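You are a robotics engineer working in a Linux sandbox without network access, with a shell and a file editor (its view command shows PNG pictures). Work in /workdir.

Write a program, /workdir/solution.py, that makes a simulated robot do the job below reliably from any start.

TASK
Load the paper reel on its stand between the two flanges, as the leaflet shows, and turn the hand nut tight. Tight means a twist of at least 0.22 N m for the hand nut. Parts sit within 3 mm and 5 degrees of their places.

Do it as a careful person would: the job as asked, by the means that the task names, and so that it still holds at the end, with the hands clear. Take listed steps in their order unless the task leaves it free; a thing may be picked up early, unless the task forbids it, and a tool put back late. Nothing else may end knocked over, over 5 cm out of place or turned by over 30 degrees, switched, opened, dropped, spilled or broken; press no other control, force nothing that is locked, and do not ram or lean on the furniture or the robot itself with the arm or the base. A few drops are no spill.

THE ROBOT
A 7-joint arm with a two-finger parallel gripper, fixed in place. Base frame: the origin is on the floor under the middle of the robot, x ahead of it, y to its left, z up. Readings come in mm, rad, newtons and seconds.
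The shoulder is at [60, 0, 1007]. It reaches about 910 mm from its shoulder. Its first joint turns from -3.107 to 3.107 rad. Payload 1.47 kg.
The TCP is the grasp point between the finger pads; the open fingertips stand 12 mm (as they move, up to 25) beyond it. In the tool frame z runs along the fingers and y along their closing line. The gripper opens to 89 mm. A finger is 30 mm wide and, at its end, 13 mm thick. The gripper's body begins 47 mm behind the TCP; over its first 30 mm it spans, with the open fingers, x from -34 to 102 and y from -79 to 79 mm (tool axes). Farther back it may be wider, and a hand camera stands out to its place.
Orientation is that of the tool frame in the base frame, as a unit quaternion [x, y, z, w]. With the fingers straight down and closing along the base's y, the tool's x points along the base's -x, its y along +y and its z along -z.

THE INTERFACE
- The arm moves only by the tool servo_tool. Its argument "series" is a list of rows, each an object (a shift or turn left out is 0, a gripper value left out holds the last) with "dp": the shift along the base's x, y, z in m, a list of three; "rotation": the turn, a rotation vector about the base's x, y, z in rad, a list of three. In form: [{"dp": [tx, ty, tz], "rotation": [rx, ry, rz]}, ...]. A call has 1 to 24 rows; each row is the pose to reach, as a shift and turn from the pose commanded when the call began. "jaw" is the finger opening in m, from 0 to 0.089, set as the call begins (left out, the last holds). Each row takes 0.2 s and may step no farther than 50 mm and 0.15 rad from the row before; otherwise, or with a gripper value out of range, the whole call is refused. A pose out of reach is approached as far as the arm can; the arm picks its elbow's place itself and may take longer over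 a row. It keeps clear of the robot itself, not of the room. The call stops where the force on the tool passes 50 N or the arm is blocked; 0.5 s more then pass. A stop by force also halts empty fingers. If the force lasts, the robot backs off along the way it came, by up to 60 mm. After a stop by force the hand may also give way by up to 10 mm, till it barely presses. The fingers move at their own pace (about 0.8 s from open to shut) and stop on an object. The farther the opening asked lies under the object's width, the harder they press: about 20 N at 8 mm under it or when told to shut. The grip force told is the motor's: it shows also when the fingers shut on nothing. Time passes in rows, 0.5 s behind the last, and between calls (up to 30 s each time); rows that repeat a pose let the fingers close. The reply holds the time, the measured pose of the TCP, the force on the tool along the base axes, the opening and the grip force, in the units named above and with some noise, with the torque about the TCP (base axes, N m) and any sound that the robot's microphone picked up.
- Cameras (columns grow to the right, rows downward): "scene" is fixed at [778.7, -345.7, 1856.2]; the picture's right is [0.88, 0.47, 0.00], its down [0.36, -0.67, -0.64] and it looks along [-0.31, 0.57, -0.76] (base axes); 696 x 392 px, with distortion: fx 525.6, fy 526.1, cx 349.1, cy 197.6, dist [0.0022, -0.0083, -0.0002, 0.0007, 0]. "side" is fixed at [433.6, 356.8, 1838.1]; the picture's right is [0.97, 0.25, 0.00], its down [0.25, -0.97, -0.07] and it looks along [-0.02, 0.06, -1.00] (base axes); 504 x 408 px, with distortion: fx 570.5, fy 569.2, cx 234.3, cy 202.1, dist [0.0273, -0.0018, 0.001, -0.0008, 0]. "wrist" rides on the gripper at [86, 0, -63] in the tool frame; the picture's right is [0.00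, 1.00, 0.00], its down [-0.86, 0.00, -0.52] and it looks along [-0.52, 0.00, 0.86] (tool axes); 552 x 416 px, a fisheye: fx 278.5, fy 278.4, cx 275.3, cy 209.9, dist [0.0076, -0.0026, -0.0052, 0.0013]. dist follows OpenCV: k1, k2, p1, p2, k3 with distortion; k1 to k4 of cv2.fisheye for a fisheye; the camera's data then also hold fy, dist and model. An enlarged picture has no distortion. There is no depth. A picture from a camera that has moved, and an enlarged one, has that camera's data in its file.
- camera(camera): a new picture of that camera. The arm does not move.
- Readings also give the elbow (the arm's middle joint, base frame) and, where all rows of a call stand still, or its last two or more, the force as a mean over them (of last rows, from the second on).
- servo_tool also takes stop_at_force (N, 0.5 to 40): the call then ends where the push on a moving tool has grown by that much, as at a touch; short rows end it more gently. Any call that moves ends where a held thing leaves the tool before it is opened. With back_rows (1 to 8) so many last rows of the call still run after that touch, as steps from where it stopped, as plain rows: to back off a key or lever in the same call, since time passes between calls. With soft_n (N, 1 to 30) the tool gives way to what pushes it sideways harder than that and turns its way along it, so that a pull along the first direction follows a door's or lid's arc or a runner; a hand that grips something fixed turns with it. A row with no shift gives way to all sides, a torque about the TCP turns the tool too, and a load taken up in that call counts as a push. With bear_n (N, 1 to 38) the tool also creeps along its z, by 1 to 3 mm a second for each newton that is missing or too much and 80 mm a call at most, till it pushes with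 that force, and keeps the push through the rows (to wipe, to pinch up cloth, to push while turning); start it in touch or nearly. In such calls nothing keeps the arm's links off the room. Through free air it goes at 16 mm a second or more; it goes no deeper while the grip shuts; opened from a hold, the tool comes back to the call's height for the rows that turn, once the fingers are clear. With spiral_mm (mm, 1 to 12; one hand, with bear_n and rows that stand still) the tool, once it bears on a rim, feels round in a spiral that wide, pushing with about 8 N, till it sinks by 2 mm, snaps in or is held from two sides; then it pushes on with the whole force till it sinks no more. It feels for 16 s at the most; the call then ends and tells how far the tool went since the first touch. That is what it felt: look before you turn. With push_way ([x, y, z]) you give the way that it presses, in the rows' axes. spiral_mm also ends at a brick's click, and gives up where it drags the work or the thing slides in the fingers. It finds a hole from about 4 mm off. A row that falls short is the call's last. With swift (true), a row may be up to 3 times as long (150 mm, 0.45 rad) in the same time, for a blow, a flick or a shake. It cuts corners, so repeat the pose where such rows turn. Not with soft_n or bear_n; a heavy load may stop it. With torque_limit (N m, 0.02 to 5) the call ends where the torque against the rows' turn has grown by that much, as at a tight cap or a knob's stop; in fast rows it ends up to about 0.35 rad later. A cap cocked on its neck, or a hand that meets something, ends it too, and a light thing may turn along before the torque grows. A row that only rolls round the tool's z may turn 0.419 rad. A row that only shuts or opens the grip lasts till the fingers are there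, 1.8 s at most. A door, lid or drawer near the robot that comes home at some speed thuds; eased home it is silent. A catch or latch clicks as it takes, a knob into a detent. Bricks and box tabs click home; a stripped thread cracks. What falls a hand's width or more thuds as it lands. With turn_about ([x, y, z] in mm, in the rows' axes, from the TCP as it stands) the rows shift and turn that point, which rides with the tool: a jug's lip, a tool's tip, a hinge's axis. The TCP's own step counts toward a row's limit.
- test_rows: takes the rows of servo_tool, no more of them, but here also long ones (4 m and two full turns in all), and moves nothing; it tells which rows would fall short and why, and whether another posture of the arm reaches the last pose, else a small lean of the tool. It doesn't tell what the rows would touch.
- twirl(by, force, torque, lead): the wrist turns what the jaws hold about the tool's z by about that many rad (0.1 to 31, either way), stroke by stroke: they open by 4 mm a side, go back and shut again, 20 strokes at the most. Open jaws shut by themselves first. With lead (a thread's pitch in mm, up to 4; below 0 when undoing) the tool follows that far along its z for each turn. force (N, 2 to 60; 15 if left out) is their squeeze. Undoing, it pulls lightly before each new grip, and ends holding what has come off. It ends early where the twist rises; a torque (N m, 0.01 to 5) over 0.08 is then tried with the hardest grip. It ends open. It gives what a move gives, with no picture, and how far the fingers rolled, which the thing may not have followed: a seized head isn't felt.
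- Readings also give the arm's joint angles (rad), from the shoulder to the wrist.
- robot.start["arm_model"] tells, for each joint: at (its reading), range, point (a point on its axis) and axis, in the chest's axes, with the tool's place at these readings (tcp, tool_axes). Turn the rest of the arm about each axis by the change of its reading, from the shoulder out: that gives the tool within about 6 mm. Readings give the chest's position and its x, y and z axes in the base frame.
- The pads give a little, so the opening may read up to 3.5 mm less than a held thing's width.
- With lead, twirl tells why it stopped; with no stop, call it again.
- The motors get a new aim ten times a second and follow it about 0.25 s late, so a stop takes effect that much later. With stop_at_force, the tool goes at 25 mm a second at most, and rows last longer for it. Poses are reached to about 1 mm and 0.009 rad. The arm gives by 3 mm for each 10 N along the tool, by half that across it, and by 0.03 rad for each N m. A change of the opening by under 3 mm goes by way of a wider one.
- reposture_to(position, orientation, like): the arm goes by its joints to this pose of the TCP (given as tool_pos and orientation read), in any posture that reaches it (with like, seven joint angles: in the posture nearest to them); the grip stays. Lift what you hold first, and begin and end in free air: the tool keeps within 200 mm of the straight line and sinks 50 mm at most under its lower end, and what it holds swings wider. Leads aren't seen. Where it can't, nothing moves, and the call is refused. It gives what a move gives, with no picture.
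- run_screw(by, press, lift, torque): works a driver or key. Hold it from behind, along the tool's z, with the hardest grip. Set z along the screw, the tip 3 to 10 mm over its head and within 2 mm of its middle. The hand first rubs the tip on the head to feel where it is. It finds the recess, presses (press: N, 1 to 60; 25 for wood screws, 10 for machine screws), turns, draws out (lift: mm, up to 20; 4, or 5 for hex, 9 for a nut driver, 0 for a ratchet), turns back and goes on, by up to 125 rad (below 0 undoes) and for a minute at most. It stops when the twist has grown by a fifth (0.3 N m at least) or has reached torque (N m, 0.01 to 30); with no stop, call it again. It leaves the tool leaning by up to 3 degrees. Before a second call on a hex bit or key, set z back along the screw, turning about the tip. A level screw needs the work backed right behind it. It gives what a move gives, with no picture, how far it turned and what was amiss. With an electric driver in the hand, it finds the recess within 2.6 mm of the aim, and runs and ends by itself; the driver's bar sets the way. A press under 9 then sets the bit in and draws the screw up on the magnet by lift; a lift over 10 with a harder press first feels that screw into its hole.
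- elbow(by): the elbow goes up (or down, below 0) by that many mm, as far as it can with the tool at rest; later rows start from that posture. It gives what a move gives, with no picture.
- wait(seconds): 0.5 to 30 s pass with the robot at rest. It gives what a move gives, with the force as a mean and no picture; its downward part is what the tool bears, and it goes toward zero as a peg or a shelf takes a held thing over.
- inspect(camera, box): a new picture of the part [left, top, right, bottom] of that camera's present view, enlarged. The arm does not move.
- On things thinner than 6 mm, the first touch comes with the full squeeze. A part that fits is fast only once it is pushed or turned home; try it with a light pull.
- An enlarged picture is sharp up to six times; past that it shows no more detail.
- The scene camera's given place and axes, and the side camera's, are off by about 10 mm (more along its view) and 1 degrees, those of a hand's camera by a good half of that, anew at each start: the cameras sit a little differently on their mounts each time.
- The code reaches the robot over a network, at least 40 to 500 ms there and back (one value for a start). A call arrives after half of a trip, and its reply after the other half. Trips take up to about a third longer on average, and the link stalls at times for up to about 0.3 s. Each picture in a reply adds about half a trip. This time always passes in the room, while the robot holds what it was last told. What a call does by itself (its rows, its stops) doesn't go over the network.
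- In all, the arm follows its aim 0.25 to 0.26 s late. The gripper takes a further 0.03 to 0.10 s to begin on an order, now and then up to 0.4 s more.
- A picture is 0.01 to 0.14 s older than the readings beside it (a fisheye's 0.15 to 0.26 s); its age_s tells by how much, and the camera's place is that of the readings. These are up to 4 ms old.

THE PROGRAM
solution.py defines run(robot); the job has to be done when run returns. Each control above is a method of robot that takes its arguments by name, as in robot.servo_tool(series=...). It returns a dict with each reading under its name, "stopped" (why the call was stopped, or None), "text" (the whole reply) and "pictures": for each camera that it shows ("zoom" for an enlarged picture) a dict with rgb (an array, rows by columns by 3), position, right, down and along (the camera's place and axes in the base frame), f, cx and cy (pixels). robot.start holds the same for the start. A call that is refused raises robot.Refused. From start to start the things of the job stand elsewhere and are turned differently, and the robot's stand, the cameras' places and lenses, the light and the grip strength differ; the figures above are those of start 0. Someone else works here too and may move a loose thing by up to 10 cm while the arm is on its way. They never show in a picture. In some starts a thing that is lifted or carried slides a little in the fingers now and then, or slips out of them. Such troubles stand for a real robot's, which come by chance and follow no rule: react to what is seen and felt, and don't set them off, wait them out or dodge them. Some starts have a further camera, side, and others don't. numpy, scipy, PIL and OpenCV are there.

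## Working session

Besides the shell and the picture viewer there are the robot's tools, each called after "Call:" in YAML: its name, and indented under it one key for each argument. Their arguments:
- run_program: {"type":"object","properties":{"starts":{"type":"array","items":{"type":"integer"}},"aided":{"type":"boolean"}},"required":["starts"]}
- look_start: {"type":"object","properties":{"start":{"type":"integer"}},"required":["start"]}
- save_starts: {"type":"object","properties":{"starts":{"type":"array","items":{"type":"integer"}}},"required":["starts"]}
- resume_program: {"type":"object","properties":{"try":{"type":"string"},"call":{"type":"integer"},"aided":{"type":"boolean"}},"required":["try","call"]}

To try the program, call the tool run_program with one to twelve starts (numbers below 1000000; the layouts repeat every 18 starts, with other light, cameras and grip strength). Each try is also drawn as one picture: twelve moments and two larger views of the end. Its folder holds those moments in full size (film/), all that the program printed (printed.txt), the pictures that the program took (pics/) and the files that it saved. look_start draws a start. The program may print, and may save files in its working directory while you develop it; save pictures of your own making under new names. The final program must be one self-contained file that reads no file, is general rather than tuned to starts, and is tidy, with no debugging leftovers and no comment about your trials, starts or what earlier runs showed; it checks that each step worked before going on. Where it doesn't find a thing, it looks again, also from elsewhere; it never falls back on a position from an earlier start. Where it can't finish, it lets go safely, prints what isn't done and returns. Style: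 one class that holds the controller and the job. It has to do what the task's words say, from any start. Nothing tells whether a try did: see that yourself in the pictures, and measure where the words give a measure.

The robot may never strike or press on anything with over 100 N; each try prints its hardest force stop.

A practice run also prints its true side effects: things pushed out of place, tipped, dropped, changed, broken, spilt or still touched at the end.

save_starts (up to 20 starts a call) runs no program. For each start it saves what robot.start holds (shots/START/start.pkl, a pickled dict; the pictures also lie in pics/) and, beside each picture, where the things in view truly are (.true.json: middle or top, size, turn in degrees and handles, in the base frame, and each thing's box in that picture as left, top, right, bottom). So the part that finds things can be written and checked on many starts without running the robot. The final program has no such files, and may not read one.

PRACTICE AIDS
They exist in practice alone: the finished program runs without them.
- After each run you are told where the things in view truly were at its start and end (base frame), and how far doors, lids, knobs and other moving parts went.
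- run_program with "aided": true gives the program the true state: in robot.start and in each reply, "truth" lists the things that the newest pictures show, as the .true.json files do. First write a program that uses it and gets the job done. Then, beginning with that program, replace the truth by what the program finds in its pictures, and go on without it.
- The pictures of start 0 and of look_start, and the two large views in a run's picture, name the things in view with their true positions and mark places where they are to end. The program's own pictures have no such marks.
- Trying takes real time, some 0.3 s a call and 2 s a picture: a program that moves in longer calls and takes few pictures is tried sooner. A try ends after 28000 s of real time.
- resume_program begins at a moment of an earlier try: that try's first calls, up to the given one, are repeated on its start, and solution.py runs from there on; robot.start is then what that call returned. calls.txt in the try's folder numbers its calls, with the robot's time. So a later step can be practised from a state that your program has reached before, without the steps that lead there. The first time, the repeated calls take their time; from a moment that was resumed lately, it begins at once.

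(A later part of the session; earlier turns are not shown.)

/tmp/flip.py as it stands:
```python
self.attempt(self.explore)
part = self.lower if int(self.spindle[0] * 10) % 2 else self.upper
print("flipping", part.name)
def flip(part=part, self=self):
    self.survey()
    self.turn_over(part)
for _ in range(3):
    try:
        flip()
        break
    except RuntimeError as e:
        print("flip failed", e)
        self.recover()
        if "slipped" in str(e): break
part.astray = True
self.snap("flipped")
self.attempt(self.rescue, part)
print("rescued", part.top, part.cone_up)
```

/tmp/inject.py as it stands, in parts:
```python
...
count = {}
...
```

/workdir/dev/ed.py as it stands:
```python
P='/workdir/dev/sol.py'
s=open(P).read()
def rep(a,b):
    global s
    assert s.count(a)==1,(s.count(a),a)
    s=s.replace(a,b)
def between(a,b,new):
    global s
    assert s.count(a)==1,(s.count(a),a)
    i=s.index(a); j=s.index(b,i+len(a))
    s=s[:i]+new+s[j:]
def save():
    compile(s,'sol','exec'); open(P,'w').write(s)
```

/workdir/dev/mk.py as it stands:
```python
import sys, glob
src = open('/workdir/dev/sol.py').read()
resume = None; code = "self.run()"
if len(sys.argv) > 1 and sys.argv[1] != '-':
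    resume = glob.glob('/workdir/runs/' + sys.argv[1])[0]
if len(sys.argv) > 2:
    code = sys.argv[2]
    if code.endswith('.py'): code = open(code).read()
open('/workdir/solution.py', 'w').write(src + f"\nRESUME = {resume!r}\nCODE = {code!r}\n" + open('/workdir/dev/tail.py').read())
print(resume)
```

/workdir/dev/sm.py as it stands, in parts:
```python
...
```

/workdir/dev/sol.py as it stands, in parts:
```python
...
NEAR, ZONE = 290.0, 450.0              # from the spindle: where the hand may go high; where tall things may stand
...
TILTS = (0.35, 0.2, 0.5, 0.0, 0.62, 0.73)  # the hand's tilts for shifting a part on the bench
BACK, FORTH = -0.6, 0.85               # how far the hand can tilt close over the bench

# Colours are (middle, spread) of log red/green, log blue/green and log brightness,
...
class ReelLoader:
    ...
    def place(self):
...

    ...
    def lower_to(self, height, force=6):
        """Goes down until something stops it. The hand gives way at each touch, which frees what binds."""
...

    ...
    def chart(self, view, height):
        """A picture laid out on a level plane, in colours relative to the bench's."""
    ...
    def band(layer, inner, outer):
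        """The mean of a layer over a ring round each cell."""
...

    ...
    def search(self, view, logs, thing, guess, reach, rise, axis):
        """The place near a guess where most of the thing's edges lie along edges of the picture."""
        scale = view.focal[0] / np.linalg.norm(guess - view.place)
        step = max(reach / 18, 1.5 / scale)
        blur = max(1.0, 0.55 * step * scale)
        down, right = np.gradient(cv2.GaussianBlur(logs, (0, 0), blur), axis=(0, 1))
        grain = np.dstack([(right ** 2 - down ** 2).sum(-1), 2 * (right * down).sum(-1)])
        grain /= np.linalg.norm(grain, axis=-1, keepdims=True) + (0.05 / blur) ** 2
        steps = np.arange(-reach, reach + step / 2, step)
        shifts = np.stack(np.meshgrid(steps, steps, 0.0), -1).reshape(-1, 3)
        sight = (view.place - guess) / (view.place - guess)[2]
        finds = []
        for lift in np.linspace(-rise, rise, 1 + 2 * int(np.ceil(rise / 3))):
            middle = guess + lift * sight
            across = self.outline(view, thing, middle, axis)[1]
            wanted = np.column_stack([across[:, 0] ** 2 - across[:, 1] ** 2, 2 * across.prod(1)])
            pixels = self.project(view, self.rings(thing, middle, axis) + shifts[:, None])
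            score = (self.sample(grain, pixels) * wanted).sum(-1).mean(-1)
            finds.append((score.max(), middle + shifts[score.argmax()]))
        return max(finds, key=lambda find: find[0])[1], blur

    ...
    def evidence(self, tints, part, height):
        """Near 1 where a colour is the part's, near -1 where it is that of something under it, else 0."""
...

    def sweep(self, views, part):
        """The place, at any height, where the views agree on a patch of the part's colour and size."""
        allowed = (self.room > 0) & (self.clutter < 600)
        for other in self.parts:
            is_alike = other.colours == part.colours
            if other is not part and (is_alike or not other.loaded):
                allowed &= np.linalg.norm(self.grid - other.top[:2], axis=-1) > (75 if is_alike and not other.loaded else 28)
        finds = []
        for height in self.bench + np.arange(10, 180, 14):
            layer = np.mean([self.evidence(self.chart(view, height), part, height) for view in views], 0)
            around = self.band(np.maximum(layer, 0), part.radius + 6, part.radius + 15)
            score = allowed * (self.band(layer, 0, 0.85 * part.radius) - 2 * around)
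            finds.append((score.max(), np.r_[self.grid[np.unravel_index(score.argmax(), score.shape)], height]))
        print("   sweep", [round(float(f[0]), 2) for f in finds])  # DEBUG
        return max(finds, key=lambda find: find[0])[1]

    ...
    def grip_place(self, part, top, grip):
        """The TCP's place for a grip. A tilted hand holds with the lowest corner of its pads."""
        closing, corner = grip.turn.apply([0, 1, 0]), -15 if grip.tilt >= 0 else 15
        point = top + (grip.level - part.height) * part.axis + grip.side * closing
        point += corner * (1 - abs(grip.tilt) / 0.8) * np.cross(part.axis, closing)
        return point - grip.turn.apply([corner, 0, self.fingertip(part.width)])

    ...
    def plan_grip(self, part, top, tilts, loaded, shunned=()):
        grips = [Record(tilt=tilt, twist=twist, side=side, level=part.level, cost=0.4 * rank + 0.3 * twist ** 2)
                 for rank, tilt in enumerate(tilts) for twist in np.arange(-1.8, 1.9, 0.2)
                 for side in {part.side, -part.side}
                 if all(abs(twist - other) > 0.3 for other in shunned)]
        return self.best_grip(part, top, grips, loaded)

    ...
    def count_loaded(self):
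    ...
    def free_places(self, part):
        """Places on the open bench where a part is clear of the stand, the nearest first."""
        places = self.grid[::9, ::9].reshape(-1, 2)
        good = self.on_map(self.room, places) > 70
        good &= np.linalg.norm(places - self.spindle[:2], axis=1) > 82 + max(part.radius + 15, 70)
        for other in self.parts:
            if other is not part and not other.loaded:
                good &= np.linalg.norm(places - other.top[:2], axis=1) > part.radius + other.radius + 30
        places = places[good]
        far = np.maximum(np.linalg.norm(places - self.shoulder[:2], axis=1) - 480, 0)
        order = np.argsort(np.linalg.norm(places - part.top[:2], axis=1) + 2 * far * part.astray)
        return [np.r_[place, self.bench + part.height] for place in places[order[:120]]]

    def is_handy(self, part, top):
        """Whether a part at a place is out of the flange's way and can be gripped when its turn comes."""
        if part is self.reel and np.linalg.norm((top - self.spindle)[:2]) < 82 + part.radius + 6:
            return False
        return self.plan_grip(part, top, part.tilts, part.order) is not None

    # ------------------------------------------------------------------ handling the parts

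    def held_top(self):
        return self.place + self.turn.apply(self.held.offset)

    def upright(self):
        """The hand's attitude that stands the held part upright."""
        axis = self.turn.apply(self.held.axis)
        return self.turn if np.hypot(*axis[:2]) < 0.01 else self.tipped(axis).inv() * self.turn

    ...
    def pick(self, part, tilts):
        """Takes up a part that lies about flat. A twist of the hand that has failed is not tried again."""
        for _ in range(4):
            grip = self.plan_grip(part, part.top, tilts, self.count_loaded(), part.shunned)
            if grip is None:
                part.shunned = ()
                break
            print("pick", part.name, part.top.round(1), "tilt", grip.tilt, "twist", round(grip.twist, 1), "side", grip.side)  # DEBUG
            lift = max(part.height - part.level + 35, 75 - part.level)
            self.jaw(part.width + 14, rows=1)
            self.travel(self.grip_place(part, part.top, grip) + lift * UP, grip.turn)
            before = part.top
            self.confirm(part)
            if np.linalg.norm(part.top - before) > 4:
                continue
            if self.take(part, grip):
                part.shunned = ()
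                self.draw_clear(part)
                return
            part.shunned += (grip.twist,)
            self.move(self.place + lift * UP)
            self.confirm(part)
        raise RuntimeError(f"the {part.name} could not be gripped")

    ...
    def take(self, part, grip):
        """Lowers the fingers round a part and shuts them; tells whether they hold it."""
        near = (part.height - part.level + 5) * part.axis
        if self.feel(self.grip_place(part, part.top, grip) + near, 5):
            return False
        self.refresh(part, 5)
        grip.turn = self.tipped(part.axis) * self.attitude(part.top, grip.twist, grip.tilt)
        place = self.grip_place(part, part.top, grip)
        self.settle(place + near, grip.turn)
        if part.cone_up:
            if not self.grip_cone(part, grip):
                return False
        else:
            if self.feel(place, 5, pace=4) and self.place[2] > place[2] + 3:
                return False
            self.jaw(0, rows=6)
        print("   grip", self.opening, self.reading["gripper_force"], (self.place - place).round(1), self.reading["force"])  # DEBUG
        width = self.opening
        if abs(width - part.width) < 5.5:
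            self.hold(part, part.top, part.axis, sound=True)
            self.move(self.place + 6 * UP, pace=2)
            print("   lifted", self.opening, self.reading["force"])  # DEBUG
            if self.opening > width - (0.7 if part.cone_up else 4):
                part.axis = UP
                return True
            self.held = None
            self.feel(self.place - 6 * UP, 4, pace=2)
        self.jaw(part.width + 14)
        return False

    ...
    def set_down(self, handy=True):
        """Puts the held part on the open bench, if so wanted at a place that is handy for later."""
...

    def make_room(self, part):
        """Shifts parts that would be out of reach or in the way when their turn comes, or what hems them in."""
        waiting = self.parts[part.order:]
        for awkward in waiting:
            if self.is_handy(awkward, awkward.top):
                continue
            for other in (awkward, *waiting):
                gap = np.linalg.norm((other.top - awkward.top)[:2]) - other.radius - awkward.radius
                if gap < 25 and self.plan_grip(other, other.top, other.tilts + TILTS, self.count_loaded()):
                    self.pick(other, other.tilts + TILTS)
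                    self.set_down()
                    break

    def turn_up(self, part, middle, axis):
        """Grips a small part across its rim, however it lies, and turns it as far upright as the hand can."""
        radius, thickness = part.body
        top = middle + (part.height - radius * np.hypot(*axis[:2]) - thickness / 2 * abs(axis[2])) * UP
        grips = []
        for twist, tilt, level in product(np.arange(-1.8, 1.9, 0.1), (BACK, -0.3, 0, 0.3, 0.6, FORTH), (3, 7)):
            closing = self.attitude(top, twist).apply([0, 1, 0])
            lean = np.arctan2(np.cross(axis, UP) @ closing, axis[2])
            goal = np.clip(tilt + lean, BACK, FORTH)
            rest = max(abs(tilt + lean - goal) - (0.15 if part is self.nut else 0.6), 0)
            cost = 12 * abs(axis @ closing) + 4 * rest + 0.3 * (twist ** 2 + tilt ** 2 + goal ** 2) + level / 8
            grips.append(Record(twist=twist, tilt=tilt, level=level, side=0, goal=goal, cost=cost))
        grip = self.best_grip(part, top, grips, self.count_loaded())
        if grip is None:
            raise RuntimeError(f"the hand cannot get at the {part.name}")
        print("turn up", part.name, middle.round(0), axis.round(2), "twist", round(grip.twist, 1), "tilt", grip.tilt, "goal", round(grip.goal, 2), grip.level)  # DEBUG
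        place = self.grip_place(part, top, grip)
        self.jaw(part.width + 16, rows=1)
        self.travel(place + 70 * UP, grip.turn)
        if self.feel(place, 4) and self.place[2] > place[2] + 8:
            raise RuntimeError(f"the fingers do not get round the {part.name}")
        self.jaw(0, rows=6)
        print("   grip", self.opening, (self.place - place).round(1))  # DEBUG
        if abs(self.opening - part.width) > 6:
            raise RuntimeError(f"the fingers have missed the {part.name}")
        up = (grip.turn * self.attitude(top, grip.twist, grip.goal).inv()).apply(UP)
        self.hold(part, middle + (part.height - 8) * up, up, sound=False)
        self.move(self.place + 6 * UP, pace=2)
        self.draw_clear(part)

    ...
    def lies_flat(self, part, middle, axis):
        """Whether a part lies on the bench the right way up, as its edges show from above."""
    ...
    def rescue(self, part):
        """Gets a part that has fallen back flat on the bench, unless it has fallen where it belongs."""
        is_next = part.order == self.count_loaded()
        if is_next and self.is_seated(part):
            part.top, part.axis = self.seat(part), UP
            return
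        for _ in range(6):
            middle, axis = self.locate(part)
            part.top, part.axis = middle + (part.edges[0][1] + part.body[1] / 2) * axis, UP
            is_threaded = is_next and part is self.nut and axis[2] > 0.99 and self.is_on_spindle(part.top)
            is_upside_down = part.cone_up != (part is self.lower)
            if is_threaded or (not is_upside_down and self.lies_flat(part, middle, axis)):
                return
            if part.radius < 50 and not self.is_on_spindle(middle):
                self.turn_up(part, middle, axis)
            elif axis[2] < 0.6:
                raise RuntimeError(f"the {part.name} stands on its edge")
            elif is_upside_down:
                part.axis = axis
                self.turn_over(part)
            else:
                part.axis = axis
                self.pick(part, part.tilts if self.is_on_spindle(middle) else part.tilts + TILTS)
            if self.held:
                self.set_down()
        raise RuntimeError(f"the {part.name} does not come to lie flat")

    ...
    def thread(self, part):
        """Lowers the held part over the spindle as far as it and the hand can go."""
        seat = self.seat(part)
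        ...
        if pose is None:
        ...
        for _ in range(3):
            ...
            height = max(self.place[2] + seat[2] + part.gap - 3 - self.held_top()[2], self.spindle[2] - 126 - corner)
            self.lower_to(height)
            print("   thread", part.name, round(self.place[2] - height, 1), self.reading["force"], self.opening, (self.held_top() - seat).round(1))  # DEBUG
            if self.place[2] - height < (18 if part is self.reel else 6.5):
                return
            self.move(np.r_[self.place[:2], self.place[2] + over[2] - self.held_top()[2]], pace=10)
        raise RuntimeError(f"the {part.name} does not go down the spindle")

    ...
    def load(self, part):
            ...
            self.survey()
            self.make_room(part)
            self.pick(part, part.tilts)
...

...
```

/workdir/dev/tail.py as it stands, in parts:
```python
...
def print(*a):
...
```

```bash
cd /workdir; cat > /tmp/e7.py <<'E'
import sys; sys.path.insert(0,'/workdir/dev')
import ed
from ed import rep, between, save
between('''    def make_room(self, part):''','''    def turn_up(''','''    def shift_one(self, parts, hemmed):
        """Shifts the first of some parts that lies close to a hemmed-in one; tells whether there was any."""
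        for part in parts:
            gap = np.linalg.norm((part.top - hemmed.top)[:2]) - part.radius - hemmed.radius
            if gap < 30 and self.plan_grip(part, part.top, part.tilts + TILTS, self.count_loaded()):
                self.pick(part, part.tilts + TILTS)
                self.set_down()
                return True
        return False

    def make_room(self):
        """Shifts parts that would be out of reach or in the way when their turn comes, or what hems them in."""
        waiting = self.parts[self.count_loaded():]
        for part in waiting:
            if not self.is_handy(part, part.top):
                self.shift_one([part, *waiting], part)

''')
rep("self.make_room(part)","self.make_room()")
rep('''        for twist, tilt, level in product(np.arange(-1.8, 1.9, 0.1), (BACK, -0.3, 0, 0.3, 0.6, FORTH), (3, 7)):
''','''        for twist, tilt, level, inset in product(np.arange(-1.8, 1.9, 0.1), LEANS, (3, 7), (0, 0.6)):
''')
rep('''            goal = np.clip(tilt + lean, BACK, FORTH)
''','''            goal = np.clip(tilt + lean, min(LEANS), max(LEANS))
''')
rep('''            cost = 12 * abs(axis @ closing) + 4 * rest + 0.3 * (twist ** 2 + tilt ** 2 + goal ** 2) + level / 8
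            grips.append(Record(twist=twist, tilt=tilt, level=level, side=0, goal=goal, cost=cost))
''','''            cost = 12 * abs(axis @ closing) + 4 * rest + 0.3 * (twist ** 2 + tilt ** 2 + goal ** 2) + level / 8 + inset
            grips.append(Record(twist=twist, tilt=tilt, level=level, side=0, inset=inset, goal=goal, cost=cost))
''')
rep('''        if grip is None:
            raise RuntimeError(f"the hand cannot get at the {part.name}")
''','''        if grip is None:
            if self.shift_one([other for other in self.parts if not (other.loaded or other.astray)], part):
                return
            raise RuntimeError(f"the hand cannot get at the {part.name}")
''')
rep('''BACK, FORTH = -0.6, 0.85               # how far the hand can tilt close over the bench
''','''LEANS = (-0.6, -0.45, -0.3, -0.15, 0.0, 0.3, 0.6, 0.85)  # and for turning a fallen part up
''')
rep("corner * (1 - abs(grip.tilt) / 0.8) *","corner * (1 - abs(grip.tilt) / 0.8 + grip.inset) *")
rep("grips = [Record(tilt=tilt, twist=twist, side=side, level=part.level, cost=0.4 * rank + 0.3 * twist ** 2)",
    "grips = [Record(tilt=tilt, twist=twist, side=side, level=part.level, inset=0, cost=0.4 * rank + 0.3 * twist ** 2)")
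rep('''axis=1) > part.radius + other.radius + 30
''','''axis=1) > part.radius + other.radius + 30 + 30 * other.astray
''')
rep('''        far = np.maximum(np.linalg.norm(places - self.shoulder[:2], axis=1) - 480, 0)
        order = np.argsort(np.linalg.norm(places - part.top[:2], axis=1) + 2 * far * part.astray)
''','''        far = np.maximum(np.linalg.norm(places - self.shoulder[:2], axis=1) - 480, 0) * part.astray
        far += np.maximum(np.linalg.norm(places - self.spindle[:2], axis=1) - NEAR, 0)
        order = np.argsort(np.linalg.norm(places - part.top[:2], axis=1) + 2 * far)
''')
rep('''            self.lower_to(height)
''','''            width = self.opening
            self.lower_to(height)
''')
rep('''            if self.place[2] - height < (18 if part is self.reel else 6.5):
                return
''','''            has_slid_off = part.cone_up and self.opening < width - 2.5
            if has_slid_off or self.place[2] - height < (18 if part is self.reel else 6.5):
                return
''')
save()
E
python3 /tmp/e7.py; python3 dev/mk.py - /tmp/inject.py
```

```text
None
```

Call:
run_program:
  starts: [329,332,337,343,344,345,346,347]

```text
start 329: the program ran to its end; ended at 611 s after 424 calls; force stops 0; side effects: reel nut was dropped, not set down; reel flange a was dropped, not set down; picture: runs/037_start329/film.png
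truly, at the start (base frame, mm): bronze bush middle [385.0, 582.0, 747.0], turned -113.0 degrees; hardboard flange middle [125.0, 580.0, 761.0], turned -43.0 degrees; paper reel middle [302.0, 710.0, 770.0], turned -65.0 degrees; hardboard flange middle [401.0, 325.0, 761.0], turned -50.0 degrees; brake collar middle [481.0, 456.0, 748.0], turned -84.0 degrees; hand nut middle [611.0, 448.0, 752.0], turned -44.0 degrees
truly, at the end (base frame, mm): bronze bush middle [350.0, 492.0, 759.0], turned -125.0 degrees; hardboard flange middle [349.0, 492.0, 787.0], turned -69.0 degrees; paper reel middle [349.0, 491.0, 816.0], turned -79.0 degrees; hardboard flange middle [350.0, 492.0, 845.0], turned -34.0 degrees; brake collar middle [350.0, 492.0, 874.0], turned -119.0 degrees; hand nut middle [713.0, 178.0, 752.0], turned -3.0 degrees
Mishap: the hand nut could not be gripped.
Mishap: the hand nut could not be gripped.
Mishap: the hand nut could not be gripped.
Mishap: the hand nut could not be gripped.
Mishap: the hand nut could not be gripped.
Mishap: the hand nut could not be gripped.
Mishap: the hand nut could not be gripped.
Not done: hand nut.

start 332: the program ran to its end; ended at 1404 s after 650 calls; force stops 0; side effects: reel bush was dropped, not set down; picture: runs/037_start332/film.png
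truly, at the start (base frame, mm): bronze bush middle [683.0, 255.0, 747.0], turned -96.0 degrees; hardboard flange middle [194.0, 509.0, 761.0], turned 72.0 degrees; paper reel middle [330.0, 664.0, 770.0], turned -39.0 degrees; hardboard flange middle [360.0, 304.0, 761.0], turned -36.0 degrees; brake collar middle [478.0, 385.0, 748.0], turned 66.0 degrees; hand nut middle [530.0, 522.0, 752.0], turned 112.0 degrees; new element middle [643.0, -28.0, 756.0], turned -45.0 degrees
truly, at the end (base frame, mm): bronze bush middle [349.0, 421.0, 759.0], turned 16.0 degrees; hardboard flange middle [350.0, 421.0, 787.0], turned 48.0 degrees; paper reel middle [351.0, 420.0, 816.0], turned -53.0 degrees; hardboard flange middle [350.0, 421.0, 845.0], turned -49.0 degrees; brake collar middle [349.0, 421.0, 874.0], turned 33.0 degrees; hand nut middle [350.0, 421.0, 894.0], turned 101.0 degrees; leaflet middle [645.0, 639.0, 873.0], turned -48.0 degrees
The reel is loaded and the hand nut is tight.

start 337: the program ran to its end; ended at 872 s after 483 calls; force stops 0; side effects: none; picture: runs/037_start337/film.png
truly, at the start (base frame, mm): bronze bush middle [655.0, 337.0, 747.0], turned -137.0 degrees; hardboard flange middle [178.0, 582.0, 761.0], turned 138.0 degrees; paper reel middle [326.0, 718.0, 770.0], turned 21.0 degrees; hardboard flange middle [377.0, 428.0, 761.0], turned -28.0 degrees; brake collar middle [438.0, 579.0, 748.0], turned 155.0 degrees; hand nut middle [598.0, 443.0, 752.0], turned 113.0 degrees
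truly, at the end (base frame, mm): bronze bush middle [315.0, 526.0, 759.0], turned 0.0 degrees; hardboard flange middle [315.0, 527.0, 787.0], turned 126.0 degrees; paper reel middle [315.0, 526.0, 816.0], turned 24.0 degrees; hardboard flange middle [314.0, 526.0, 845.0], turned -58.0 degrees; brake collar middle [315.0, 527.0, 874.0], turned 115.0 degrees; hand nut middle [314.0, 527.0, 894.0], turned 107.0 degrees; leaflet middle [560.0, 788.0, 873.0], turned -46.0 degrees
The reel is loaded and the hand nut is tight.

start 343: the program ran to its end; ended at 881 s after 594 calls; force stops 0; side effects: none; picture: runs/037_start343/film.png
truly, at the start (base frame, mm): bronze bush middle [643.0, 368.0, 747.0], turned 53.0 degrees; hardboard flange middle [224.0, 514.0, 761.0], turned -42.0 degrees; paper reel middle [436.0, 579.0, 770.0], turned 47.0 degrees; hardboard flange middle [563.0, 237.0, 761.0], turned -60.0 degrees; brake collar middle [532.0, 476.0, 748.0], turned 36.0 degrees; hand nut middle [721.0, 395.0, 752.0], turned -55.0 degrees
truly, at the end (base frame, mm): bronze bush middle [420.0, 421.0, 759.0], turned 93.0 degrees; hardboard flange middle [420.0, 421.0, 787.0], turned -62.0 degrees; paper reel middle [421.0, 421.0, 816.0], turned 37.0 degrees; hardboard flange middle [420.0, 421.0, 845.0], turned -35.0 degrees; brake collar middle [540.0, 443.0, 748.0], turned 23.0 degrees; hand nut middle [721.0, 395.0, 752.0], turned -55.0 degrees
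Mishap: the bush is no longer where it was seen.
Mishap: the brake collar could not be gripped.
Mishap: the brake collar could not be gripped.
Mishap: the brake collar could not be gripped.
Mishap: the brake collar could not be gripped.
Mishap: the brake collar could not be gripped.
Mishap: the brake collar could not be gripped.
Not done: brake collar, hand nut.

start 344: the program ran to its end; ended at 930 s after 548 calls; force stops 0; side effects: reel nut was dropped, not set down; picture: runs/037_start344/film.png
truly, at the start (base frame, mm): bronze bush middle [398.0, 439.0, 747.0], turned 24.0 degrees; hardboard flange middle [122.0, 491.0, 761.0], turned -84.0 degrees; paper reel middle [289.0, 644.0, 770.0], turned -45.0 degrees; hardboard flange middle [358.0, 268.0, 761.0], turned -33.0 degrees; brake collar middle [359.0, 520.0, 748.0], turned 16.0 degrees; hand nut middle [533.0, 419.0, 752.0], turned 33.0 degrees; leaflet middle [572.0, 626.0, 873.0], turned -45.0 degrees
truly, at the end (base frame, mm): bronze bush middle [279.0, 421.0, 759.0], turned 31.0 degrees; hardboard flange middle [280.0, 421.0, 787.0], turned -103.0 degrees; paper reel middle [280.0, 421.0, 816.0], turned -55.0 degrees; hardboard flange middle [280.0, 421.0, 845.0], turned -35.0 degrees; brake collar middle [280.0, 421.0, 874.0], turned 35.0 degrees; hand nut middle [104.0, 137.0, 58.0], turned -127.0 degrees
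Mishap: the fingers have missed the hand nut.
Mishap: the fingers have missed the hand nut.
Mishap: the fingers have missed the hand nut.
Mishap: the fingers have missed the hand nut.
Mishap: the fingers have missed the hand nut.
Mishap: the fingers have missed the hand nut.
Not done: hand nut.

start 345: the program ran to its end; ended at 196 s after 141 calls; force stops 0; side effects: none; picture: runs/037_start345/film.png
truly, at the start (base frame, mm): bronze bush middle [724.0, 281.0, 747.0], turned -81.0 degrees; hardboard flange middle [192.0, 439.0, 761.0], turned -44.0 degrees; paper reel middle [330.0, 643.0, 770.0], turned -26.0 degrees; hardboard flange middle [489.0, 193.0, 761.0], turned -80.0 degrees; brake collar middle [497.0, 489.0, 748.0], turned 48.0 degrees; hand nut middle [657.0, 392.0, 752.0], turned -35.0 degrees
truly, at the end (base frame, mm): bronze bush middle [471.0, 339.0, 747.0], turned -147.0 degrees; hardboard flange middle [192.0, 439.0, 761.0], turned -44.0 degrees; paper reel middle [330.0, 643.0, 770.0], turned -26.0 degrees; hardboard flange middle [489.0, 193.0, 761.0], turned -80.0 degrees; brake collar middle [497.0, 489.0, 748.0], turned 48.0 degrees; hand nut middle [657.0, 392.0, 752.0], turned -35.0 degrees
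Mishap: the bush is no longer where it was seen.
Mishap: the bush could not be gripped.
Mishap: the bush could not be gripped.
Mishap: the bush could not be gripped.
Mishap: the bush could not be gripped.
Mishap: the bush could not be gripped.
Mishap: the bush could not be gripped.
Not done: bush, lower flange, reel, upper flange, brake collar, hand nut.

start 346: the program ran to its end; ended at 876 s after 432 calls; force stops 0; side effects: none; picture: runs/037_start346/film.png
truly, at the start (base frame, mm): bronze bush middle [390.0, 554.0, 747.0], turned -41.0 degrees; hardboard flange middle [111.0, 578.0, 761.0], turned 39.0 degrees; paper reel middle [275.0, 687.0, 770.0], turned -55.0 degrees; hardboard flange middle [360.0, 316.0, 761.0], turned -20.0 degrees; brake collar middle [458.0, 512.0, 748.0], turned 179.0 degrees; hand nut middle [561.0, 348.0, 752.0], turned 119.0 degrees
truly, at the end (base frame, mm): bronze bush middle [279.0, 492.0, 759.0], turned 137.0 degrees; hardboard flange middle [279.0, 491.0, 787.0], turned 2.0 degrees; paper reel middle [278.0, 491.0, 816.0], turned -76.0 degrees; hardboard flange middle [279.0, 491.0, 845.0], turned -19.0 degrees; brake collar middle [279.0, 491.0, 874.0], turned -167.0 degrees; hand nut middle [279.0, 491.0, 894.0], turned 125.0 degrees; leaflet middle [498.0, 780.0, 873.0], turned -41.0 degrees
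The reel is loaded and the hand nut is tight.

start 347: the program ran to its end; ended at 1225 s after 811 calls; force stops 0; side effects: reel paper was dropped, not set down; reel nut was dropped, not set down; picture: runs/037_start347/film.png
truly, at the start (base frame, mm): bronze bush middle [385.0, 582.0, 747.0], turned -113.0 degrees; hardboard flange middle [125.0, 580.0, 761.0], turned -43.0 degrees; paper reel middle [302.0, 710.0, 770.0], turned -65.0 degrees; hardboard flange middle [402.0, 325.0, 761.0], turned -50.0 degrees; brake collar middle [482.0, 456.0, 748.0], turned -84.0 degrees; hand nut middle [611.0, 448.0, 752.0], turned -44.0 degrees
truly, at the end (base frame, mm): bronze bush middle [350.0, 491.0, 759.0], turned -123.0 degrees; hardboard flange middle [350.0, 491.0, 787.0], turned -75.0 degrees; paper reel middle [349.0, 492.0, 816.0], turned -99.0 degrees; hardboard flange middle [350.0, 492.0, 845.0], turned -34.0 degrees; brake collar middle [349.0, 492.0, 874.0], turned -120.0 degrees; hand nut middle [473.0, 249.0, 752.0], turned -87.0 degrees
Mishap: the reel does not sit in the fingers as it should.
Mishap: the fingers have missed the hand nut.
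Mishap: the fingers have missed the hand nut.
Mishap: the fingers have missed the hand nut.
Mishap: the fingers have missed the hand nut.
Mishap: the fingers have missed the hand nut.
Mishap: the fingers have missed the hand nut.
Not done: hand nut.
```

```bash
cd /workdir; python3 dev/sm.py 037 | sed 's/\(; ![^;]*\)\(\1\)\+/\1 (xN)/g'; for s in 343 345; do echo == $s; grep -n -m2 -B14 "could not be gripped" runs/037_start$s/log.txt | grep -v "^\S*  \[\|sweep" | cut -c1-130; done; echo; grep -n -m1 -B16 "missed the" runs/037_start347/log.txt | grep -v "sweep" | cut -c1-130;  grep -n -A1 "^turn up" runs/037_start347/log.txt | tail -12
```

```text
329 SLIP bush; SLIP bush; sd; INJ bush@83 128 -65; SLIP flange; INJ nut@262 -42 15; !the hand nut could not be gripped. (xN)
332 INJ bush@285 -144 -7; INJ bush@31 -15 33; TU [0.71 0.69 0.15]; sd; INJ collar@128 -37 -20; INJ nut@24 13 42; TU [ 0.05 0.02 -1. ]; sd; INJ nut@70 39 31; TU [-0.13 -0.01 -0.99]; sd; TU [ 0.01 -0.07 -1. ]; sd; TU [-0.97 -0.16 -0.16]; sd
337 SLIP bush; INJ bush@298 -168 -37; sd; INJ bush@247 -153 -4; INJ collar@53 24 36; TU [-0.02 -0.11 0.99]; sd
343 sd; !the bush is no longer where it was seen.; SLIP bush; INJ bush@249 -62 -54; INJ bush@99 -9 33; SLIP bush; INJ flange@142 -184 18; INJ collar@167 53 -56; INJ collar@106 31 34; !the brake collar could not be gripped. (xN)
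344 sd; INJ nut@101 0 44; TU [-0.05 -0.05 -1. ]; sd; TU [-0.38 -0.88 -0.29]; sd; INJ nut@151 -140 16; TU [0. 0. 1.]; !the fingers have missed the hand nut.; TU [0. 0. 1.]; !the fingers have missed the hand nut.; TU [0. 0. 1.]; !the fingers have missed the hand nut.; TU [0. 0. 1.]; !the fingers have missed the hand nut.; TU [0. 0. 1.]; !the fingers have missed the hand nut.; TU [0. 0. 1.]; !the fingers have missed the hand nut.
345 !the bush is no longer where it was seen.; INJ bush@97 -16 34; !the bush could not be gripped. (xN)
346 INJ bush@23 14 27; sd; INJ flange@-237 56 -6
347 SLIP bush; sd; INJ reel@-48 218 72; INJ reel@-21 91 80; sd; !the reel does not sit in the fingers as it; sd; INJ nut@261 -44 44; TU [-0.04 0.01 -1. ]; sd; TU [ 0.01 -0.07 -1. ]; sd; INJ nut@63 -170 30; TU [ 0.03 0. -1. ]; sd; TU [0. 0. 1.]; !the fingers have missed the hand nut.; TU [0. 0. 1.]; !the fingers have missed the hand nut.; TU [0. 0. 1.]; !the fingers have missed the hand nut.; TU [0. 0. 1.]; !the fingers have missed the hand nut.; TU [0. 0. 1.]; !the fingers have missed the hand nut.; TU [0. 0. 1.]; !the fingers have missed the hand nut.
== 343
218-   measure brake collar [ 0.7  -0.9  -0.76] [ 0. -0.] 0.74
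219-   INJECT brake collar [527. 452. 931.] [106.  31.  34.]
220-      heard thud call 535
221-Mishap: brake collar dropped.
222-       [526. 452. 944.] [0.5, -1.1, 0.5] 54.2 None
226-   measure brake collar [ -1.37   1.31 -10.26] [-0.  0.] 0.22
227-   reposture [1.326, -0.52, -0.632, 2.3, -0.501, 0.77, 0.368] [0.602, -0.408, -0.016, 2.32, -0.007, 0.693, 0.003] None
229-   match [539.6 443.2 748. ] [-0.07 -0.06  1.  ] 2.98 
230-   measure brake collar [-0.6  -1.03 -0.  ] [-0. -0.] 0.74
232:Mishap: the brake collar could not be gripped.
233-       [ 392.5  387.4 1085.4] [0.1, 0.0, -0.7] 88.8 None
237:Mishap: the brake collar could not be gripped.
== 345
36-   measure bush [ 0.39 -0.26 -0.66] [-0. -0.] 0.91
37-   INJECT bush [482. 370. 931.] [ 97. -16.  34.]
38-      heard thud call 86
39-Mishap: bush dropped.
40-       [480.2 363.7 946.7] [0.2, 0.0, 0.9] 51.1 None
44-   measure bush [-0.69  4.16  1.36] [-0. -0.] 0.1
46-   match [470.3 339.9 747. ] [-0.05 -0.05  1.  ] 2.31 
47-   measure bush [ 0.34 -0.58 -0.  ] [-0. -0.] 1.0
49:Mishap: the bush could not be gripped.
50-       [ 358.2  354.7 1081.8] [0.4, 1.1, -0.9] 88.9 None
54:Mishap: the bush could not be gripped.

225-       [411.4 329.9 946.3] [-0.2, -0.3, -0.1] 56.2 None
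226-  [555] recover_ t=821.2 q=[1.613, -0.075, -1.131, 2.325, 1.047, 0.892, -2.002]
227-   reposture [1.613, -0.075, -1.131, 2.325, 1.047, 0.892, -2.002] [0.75, -0.035, -0.284, 2.321, 1.093, 0.934, -2.028] None
228-  [558] load_hand nut t=827.7 q=[0.668, -0.138, 0.056, 2.375, 0.215, 0.574, -0.471]
229-  [558] is_seated_hand nut t=827.7 q=[0.668, -0.138, 0.056, 2.375, 0.215, 0.574, -0.471]
230-   measure hand nut [-6.22  3.5   0.44] [ 0. -0.] 0.18
232-   match [540.  339.5 748.5] [ 0.03  0.   -1.  ] 2.75 
233-turn up hand nut [540. 339. 749.] [ 0.03  0.   -1.  ] twist -0.7 tilt -0.3 goal 0.85 3
234-   grip 44.6 [-0.6 -0.2  1.8]
235-set down hand nut [466. 250. 764.]
236-   released [0.8, -0.3, 0.1]
238-   match [ 75.2 464.9 928. ] [0. 0. 1.] 2.57 
239-turn up hand nut [ 75. 465. 928.] [0. 0. 1.] twist 0.0 tilt 0.0 goal 0.0 3
240-   grip 0.2 [-0.4  0.7  0.4]
241:Mishap: the fingers have missed the hand nut.
--
259:turn up hand nut [ 71. 464. 922.] [0. 0. 1.] twist 0.0 tilt 0.0 goal 0.0 3
260-   grip 0.0 [-1.9 -0.4 -0.4]
--
269:turn up hand nut [ 62. 463. 918.] [0. 0. 1.] twist 0.0 tilt 0.0 goal 0.0 3
270-   grip 0.2 [-0.2  0.5 -0.4]
--
279:turn up hand nut [ 69. 465. 922.] [0. 0. 1.] twist 0.0 tilt 0.0 goal 0.0 3
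280-   grip 0.2 [-1.3  0.3  0.7]
--
289:turn up hand nut [ 66. 462. 922.] [0. 0. 1.] twist 0.0 tilt 0.0 goal 0.0 3
290-   grip 0.0 [-0.3  0.2 -0.4]
```

```bash
cd /workdir; cat > /tmp/e8.py <<'E'
import sys; sys.path.insert(0,'/workdir/dev')
import ed
from ed import rep, between, save
between('''        finds = []
        for height in self.bench + np.arange(10, 180, 14):''','''        print("   sweep"''','''        over_stand = np.linalg.norm(self.grid - self.spindle[:2], axis=-1) < 100
        finds = []
        for height in self.bench + np.arange(10, 180, 14):
            charts = [self.chart(view, height) for view in views]
            seen = np.sum([chart[..., 2] < 5 for chart in charts], 0, np.float32)
            layer = np.sum([self.evidence(chart, part, height) for chart in charts], 0) / np.maximum(seen, 3)
            around = self.band(np.maximum(layer, 0), part.radius + 6, part.radius + 15)
            score = self.band(layer, 0, 0.85 * part.radius) - 2 * around
            score *= allowed & (over_stand | (height < self.bench + 85))
            finds.append((score.max(), np.r_[self.grid[np.unravel_index(score.argmax(), score.shape)], height]))
''')
rep('''            if gap < 30 and self.plan_grip(part, part.top, part.tilts + TILTS, self.count_loaded()):
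''','''            if gap < 30 and self.can_shift(part):
''')
rep('''    # ------------------------------------------------------------------ handling the parts
''','''    def can_shift(self, part):
        return self.plan_grip(part, part.top, part.tilts + TILTS, self.count_loaded()) is not None

    # ------------------------------------------------------------------ handling the parts
''')
rep('''            if grip is None:
                part.shunned = ()
                break
''','''            if grip is None:
                part.shunned, part.astray = (), True
                break
''')
rep('''            if is_threaded or (not is_upside_down and self.lies_flat(part, middle, axis)):
                return
''','''            is_flat = not (is_threaded or is_upside_down) and self.lies_flat(part, middle, axis)
            if is_threaded or (is_flat and (part.radius > 50 or self.can_shift(part))):
                return
''')
save()
E
python3 /tmp/e8.py; sed -n '/def rescue/,/def seat/p' dev/sol.py;  python3 dev/mk.py - /tmp/inject.py
```

```text
    def rescue(self, part):
        """Gets a part that has fallen back flat on the bench, unless it has fallen where it belongs."""
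        is_next = part.order == self.count_loaded()
        if is_next and self.is_seated(part):
            part.top, part.axis = self.seat(part), UP
            return
        for _ in range(6):
            middle, axis = self.locate(part)
            part.top, part.axis = middle + (part.edges[0][1] + part.body[1] / 2) * axis, UP
            is_threaded = is_next and part is self.nut and axis[2] > 0.99 and self.is_on_spindle(part.top)
            is_upside_down = part.cone_up != (part is self.lower)
            is_flat = not (is_threaded or is_upside_down) and self.lies_flat(part, middle, axis)
            if is_threaded or (is_flat and (part.radius > 50 or self.can_shift(part))):
                return
            if part.radius < 50 and not self.is_on_spindle(middle):
                self.turn_up(part, middle, axis)
            elif axis[2] < 0.6:
                raise RuntimeError(f"the {part.name} stands on its edge")
            elif is_upside_down:
                part.axis = axis
                self.turn_over(part)
            else:
                part.axis = axis
                self.pick(part, part.tilts if self.is_on_spindle(middle) else part.tilts + TILTS)
            if self.held:
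                self.set_down()
        raise RuntimeError(f"the {part.name} does not come to lie flat")

    def seat(self, part):
None
```

Call:
run_program:
  starts: [343,345,347,348,349,350,351,352]

```text
start 343: the program ran to its end; ended at 1140 s after 760 calls; force stops 0; side effects: none; picture: runs/038_start343/film.png
truly, at the start (base frame, mm): bronze bush middle [643.0, 368.0, 747.0], turned 53.0 degrees; hardboard flange middle [224.0, 514.0, 761.0], turned -42.0 degrees; paper reel middle [436.0, 579.0, 770.0], turned 47.0 degrees; hardboard flange middle [563.0, 237.0, 761.0], turned -60.0 degrees; brake collar middle [532.0, 476.0, 748.0], turned 36.0 degrees; hand nut middle [721.0, 395.0, 752.0], turned -55.0 degrees
truly, at the end (base frame, mm): bronze bush middle [421.0, 421.0, 759.0], turned 162.0 degrees; hardboard flange middle [421.0, 421.0, 787.0], turned -61.0 degrees; paper reel middle [422.0, 421.0, 816.0], turned 40.0 degrees; hardboard flange middle [421.0, 421.0, 845.0], turned -23.0 degrees; brake collar middle [525.0, 456.0, 748.0], turned 20.0 degrees; hand nut middle [721.0, 395.0, 752.0], turned -55.0 degrees; leaflet middle [703.0, 646.0, 873.0], turned -46.0 degrees
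Mishap: the bush is no longer where it was seen.
Mishap: the hand cannot get at the brake collar.
Mishap: the hand cannot get at the brake collar.
Mishap: the hand cannot get at the brake collar.
Mishap: the hand cannot get at the brake collar.
Mishap: the hand cannot get at the brake collar.
Mishap: the hand cannot get at the brake collar.
Not done: brake collar, hand nut.

start 345: the program ran to its end; ended at 1002 s after 560 calls; force stops 0; side effects: reel nut was dropped, not set down; reel bush was dropped, not set down; picture: runs/038_start345/film.png
truly, at the start (base frame, mm): bronze bush middle [724.0, 281.0, 747.0], turned -81.0 degrees; hardboard flange middle [192.0, 439.0, 761.0], turned -44.0 degrees; paper reel middle [330.0, 643.0, 770.0], turned -26.0 degrees; hardboard flange middle [489.0, 193.0, 761.0], turned -80.0 degrees; brake collar middle [497.0, 489.0, 748.0], turned 48.0 degrees; hand nut middle [657.0, 392.0, 752.0], turned -35.0 degrees
truly, at the end (base frame, mm): bronze bush middle [385.0, 385.0, 759.0], turned 36.0 degrees; hardboard flange middle [386.0, 386.0, 787.0], turned -64.0 degrees; paper reel middle [386.0, 385.0, 816.0], turned -46.0 degrees; hardboard flange middle [386.0, 386.0, 845.0], turned -57.0 degrees; brake collar middle [386.0, 385.0, 874.0], turned 50.0 degrees; hand nut middle [385.0, 386.0, 894.0], turned -63.0 degrees
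The reel is loaded and the hand nut is tight.

start 347: the program ran to its end; ended at 1213 s after 822 calls; force stops 0; side effects: reel bush was dropped, not set down; reel nut was dropped, not set down; picture: runs/038_start347/film.png
truly, at the start (base frame, mm): bronze bush middle [385.0, 582.0, 747.0], turned -113.0 degrees; hardboard flange middle [125.0, 580.0, 761.0], turned -43.0 degrees; paper reel middle [302.0, 710.0, 770.0], turned -65.0 degrees; hardboard flange middle [402.0, 325.0, 761.0], turned -50.0 degrees; brake collar middle [482.0, 456.0, 748.0], turned -84.0 degrees; hand nut middle [611.0, 448.0, 752.0], turned -44.0 degrees
truly, at the end (base frame, mm): bronze bush middle [349.0, 491.0, 759.0], turned -92.0 degrees; hardboard flange middle [350.0, 492.0, 787.0], turned -78.0 degrees; paper reel middle [351.0, 492.0, 816.0], turned -84.0 degrees; hardboard flange middle [350.0, 492.0, 845.0], turned -34.0 degrees; brake collar middle [351.0, 492.0, 874.0], turned -145.0 degrees; hand nut middle [401.0, 641.0, 752.0], turned -71.0 degrees; leaflet middle [650.0, 686.0, 873.0], turned -44.0 degrees
Mishap: the bush is no longer where it was seen.
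Mishap: the reel does not sit in the fingers as it should.
Mishap: the hand cannot get at the hand nut.
Mishap: the hand cannot get at the hand nut.
Mishap: the hand cannot get at the hand nut.
Mishap: the hand cannot get at the hand nut.
Mishap: the hand cannot get at the hand nut.
Mishap: the hand cannot get at the hand nut.
Mishap: the hand cannot get at the hand nut.
Not done: hand nut.

start 348: the program ran to its end; ended at 1348 s after 728 calls; force stops 0; side effects: reel bush was dropped, not set down; reel flange b was dropped, not set down; reel paper was dropped, not set down; picture: runs/038_start348/film.png
truly, at the start (base frame, mm): bronze bush middle [608.0, 434.0, 747.0], turned -47.0 degrees; hardboard flange middle [57.0, 595.0, 761.0], turned -46.0 degrees; paper reel middle [227.0, 736.0, 770.0], turned -72.0 degrees; hardboard flange middle [365.0, 394.0, 761.0], turned -60.0 degrees; brake collar middle [324.0, 647.0, 748.0], turned 73.0 degrees; hand nut middle [473.0, 492.0, 752.0], turned 157.0 degrees
truly, at the end (base frame, mm): bronze bush middle [279.0, 491.0, 759.0], turned 13.0 degrees; hardboard flange middle [279.0, 492.0, 787.0], turned -80.0 degrees; paper reel middle [278.0, 492.0, 816.0], turned 133.0 degrees; hardboard flange middle [279.0, 491.0, 845.0], turned -44.0 degrees; brake collar middle [279.0, 492.0, 874.0], turned 89.0 degrees; hand nut middle [279.0, 492.0, 894.0], turned 72.0 degrees; leaflet middle [594.0, 651.0, 873.0], turned -45.0 degrees
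The reel is loaded and the hand nut is tight.

start 349: the program ran to its end; ended at 1605 s after 743 calls; force stops 0; side effects: none; picture: runs/038_start349/film.png
truly, at the start (base frame, mm): bronze bush middle [209.0, 412.0, 747.0], turned -56.0 degrees; hardboard flange middle [95.0, 566.0, 761.0], turned -48.0 degrees; paper reel middle [339.0, 611.0, 770.0], turned 145.0 degrees; hardboard flange middle [452.0, 339.0, 761.0], turned -81.0 degrees; brake collar middle [477.0, 557.0, 748.0], turned -176.0 degrees; hand nut middle [642.0, 406.0, 752.0], turned 130.0 degrees
truly, at the end (base frame, mm): bronze bush middle [314.0, 456.0, 759.0], turned -67.0 degrees; hardboard flange middle [315.0, 457.0, 787.0], turned -82.0 degrees; paper reel middle [314.0, 457.0, 816.0], turned -178.0 degrees; hardboard flange middle [315.0, 457.0, 845.0], turned -45.0 degrees; brake collar middle [315.0, 457.0, 874.0], turned -17.0 degrees; hand nut middle [315.0, 456.0, 894.0], turned 42.0 degrees; leaflet middle [605.0, 696.0, 873.0], turned -43.0 degrees
Mishap: the reel is no longer where it was seen.
Mishap: the fingers have missed the hand nut.
The reel is loaded and the hand nut is tight.

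start 350: the program ran to its end; ended at 529 s after 284 calls; force stops 0; side effects: none; picture: runs/038_start350/film.png
truly, at the start (base frame, mm): bronze bush middle [683.0, 255.0, 747.0], turned -96.0 degrees; hardboard flange middle [194.0, 509.0, 761.0], turned 72.0 degrees; paper reel middle [330.0, 664.0, 770.0], turned -39.0 degrees; hardboard flange middle [360.0, 304.0, 761.0], turned -36.0 degrees; brake collar middle [478.0, 385.0, 748.0], turned 66.0 degrees; hand nut middle [530.0, 522.0, 752.0], turned 112.0 degrees
truly, at the end (base frame, mm): bronze bush middle [628.0, 37.0, 759.0], turned -103.0 degrees; hardboard flange middle [194.0, 509.0, 761.0], turned 72.0 degrees; paper reel middle [330.0, 664.0, 770.0], turned -39.0 degrees; hardboard flange middle [355.0, 302.0, 761.0], turned -35.0 degrees; brake collar middle [480.0, 387.0, 748.0], turned 68.0 degrees; hand nut middle [530.0, 522.0, 752.0], turned 112.0 degrees; leaflet middle [645.0, 639.0, 873.0], turned -48.0 degrees
Mishap: the hand cannot get at the bush.
Mishap: the hand cannot get at the bush.
Mishap: the hand cannot get at the bush.
Mishap: the hand cannot get at the bush.
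Mishap: the hand cannot get at the bush.
Mishap: the hand cannot get at the bush.
Not done: bush, lower flange, reel, upper flange, brake collar, hand nut.

start 351: the program ran to its end; ended at 794 s after 513 calls; force stops 0; side effects: reel flange a was dropped, not set down; picture: runs/038_start351/film.png
truly, at the start (base frame, mm): bronze bush middle [412.0, 510.0, 747.0], turned 128.0 degrees; hardboard flange middle [138.0, 529.0, 761.0], turned -37.0 degrees; paper reel middle [298.0, 647.0, 770.0], turned 165.0 degrees; hardboard flange middle [467.0, 218.0, 761.0], turned -75.0 degrees; brake collar middle [555.0, 373.0, 748.0], turned 54.0 degrees; hand nut middle [592.0, 454.0, 752.0], turned -24.0 degrees
truly, at the end (base frame, mm): bronze bush middle [351.0, 421.0, 759.0], turned 159.0 degrees; hardboard flange middle [350.0, 421.0, 787.0], turned -81.0 degrees; paper reel middle [350.0, 420.0, 816.0], turned 146.0 degrees; hardboard flange middle [377.0, 364.0, 870.0], turned 22.0 degrees; brake collar middle [555.0, 373.0, 748.0], turned 54.0 degrees; hand nut middle [592.0, 454.0, 752.0], turned -24.0 degrees; leaflet middle [600.0, 676.0, 873.0], turned -45.0 degrees
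Mishap: the upper flange was not found.
Mishap: the upper flange was not found.
Mishap: the upper flange was not found.
Mishap: the upper flange was not found.
Mishap: the upper flange was not found.
Mishap: the upper flange was not found.
Mishap: the upper flange was not found.
Not done: upper flange, brake collar, hand nut.

start 352: the program ran to its end; ended at 944 s after 527 calls; force stops 0; side effects: reel bush was dropped, not set down; reel flange a was dropped, not set down; reel flange b was dropped, not set down; picture: runs/038_start352/film.png
truly, at the start (base frame, mm): bronze bush middle [454.0, 520.0, 747.0], turned 69.0 degrees; hardboard flange middle [91.0, 611.0, 761.0], turned 104.0 degrees; paper reel middle [241.0, 757.0, 770.0], turned -43.0 degrees; hardboard flange middle [350.0, 354.0, 761.0], turned -74.0 degrees; brake collar middle [387.0, 569.0, 748.0], turned -154.0 degrees; hand nut middle [583.0, 315.0, 752.0], turned 159.0 degrees
truly, at the end (base frame, mm): bronze bush middle [279.0, 492.0, 759.0], turned 169.0 degrees; hardboard flange middle [279.0, 491.0, 787.0], turned 86.0 degrees; paper reel middle [278.0, 491.0, 816.0], turned -41.0 degrees; hardboard flange middle [279.0, 491.0, 845.0], turned -67.0 degrees; brake collar middle [279.0, 491.0, 874.0], turned 154.0 degrees; hand nut middle [279.0, 492.0, 894.0], turned 168.0 degrees; leaflet middle [514.0, 770.0, 873.0], turned -49.0 degrees
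The reel is loaded and the hand nut is tight.
```

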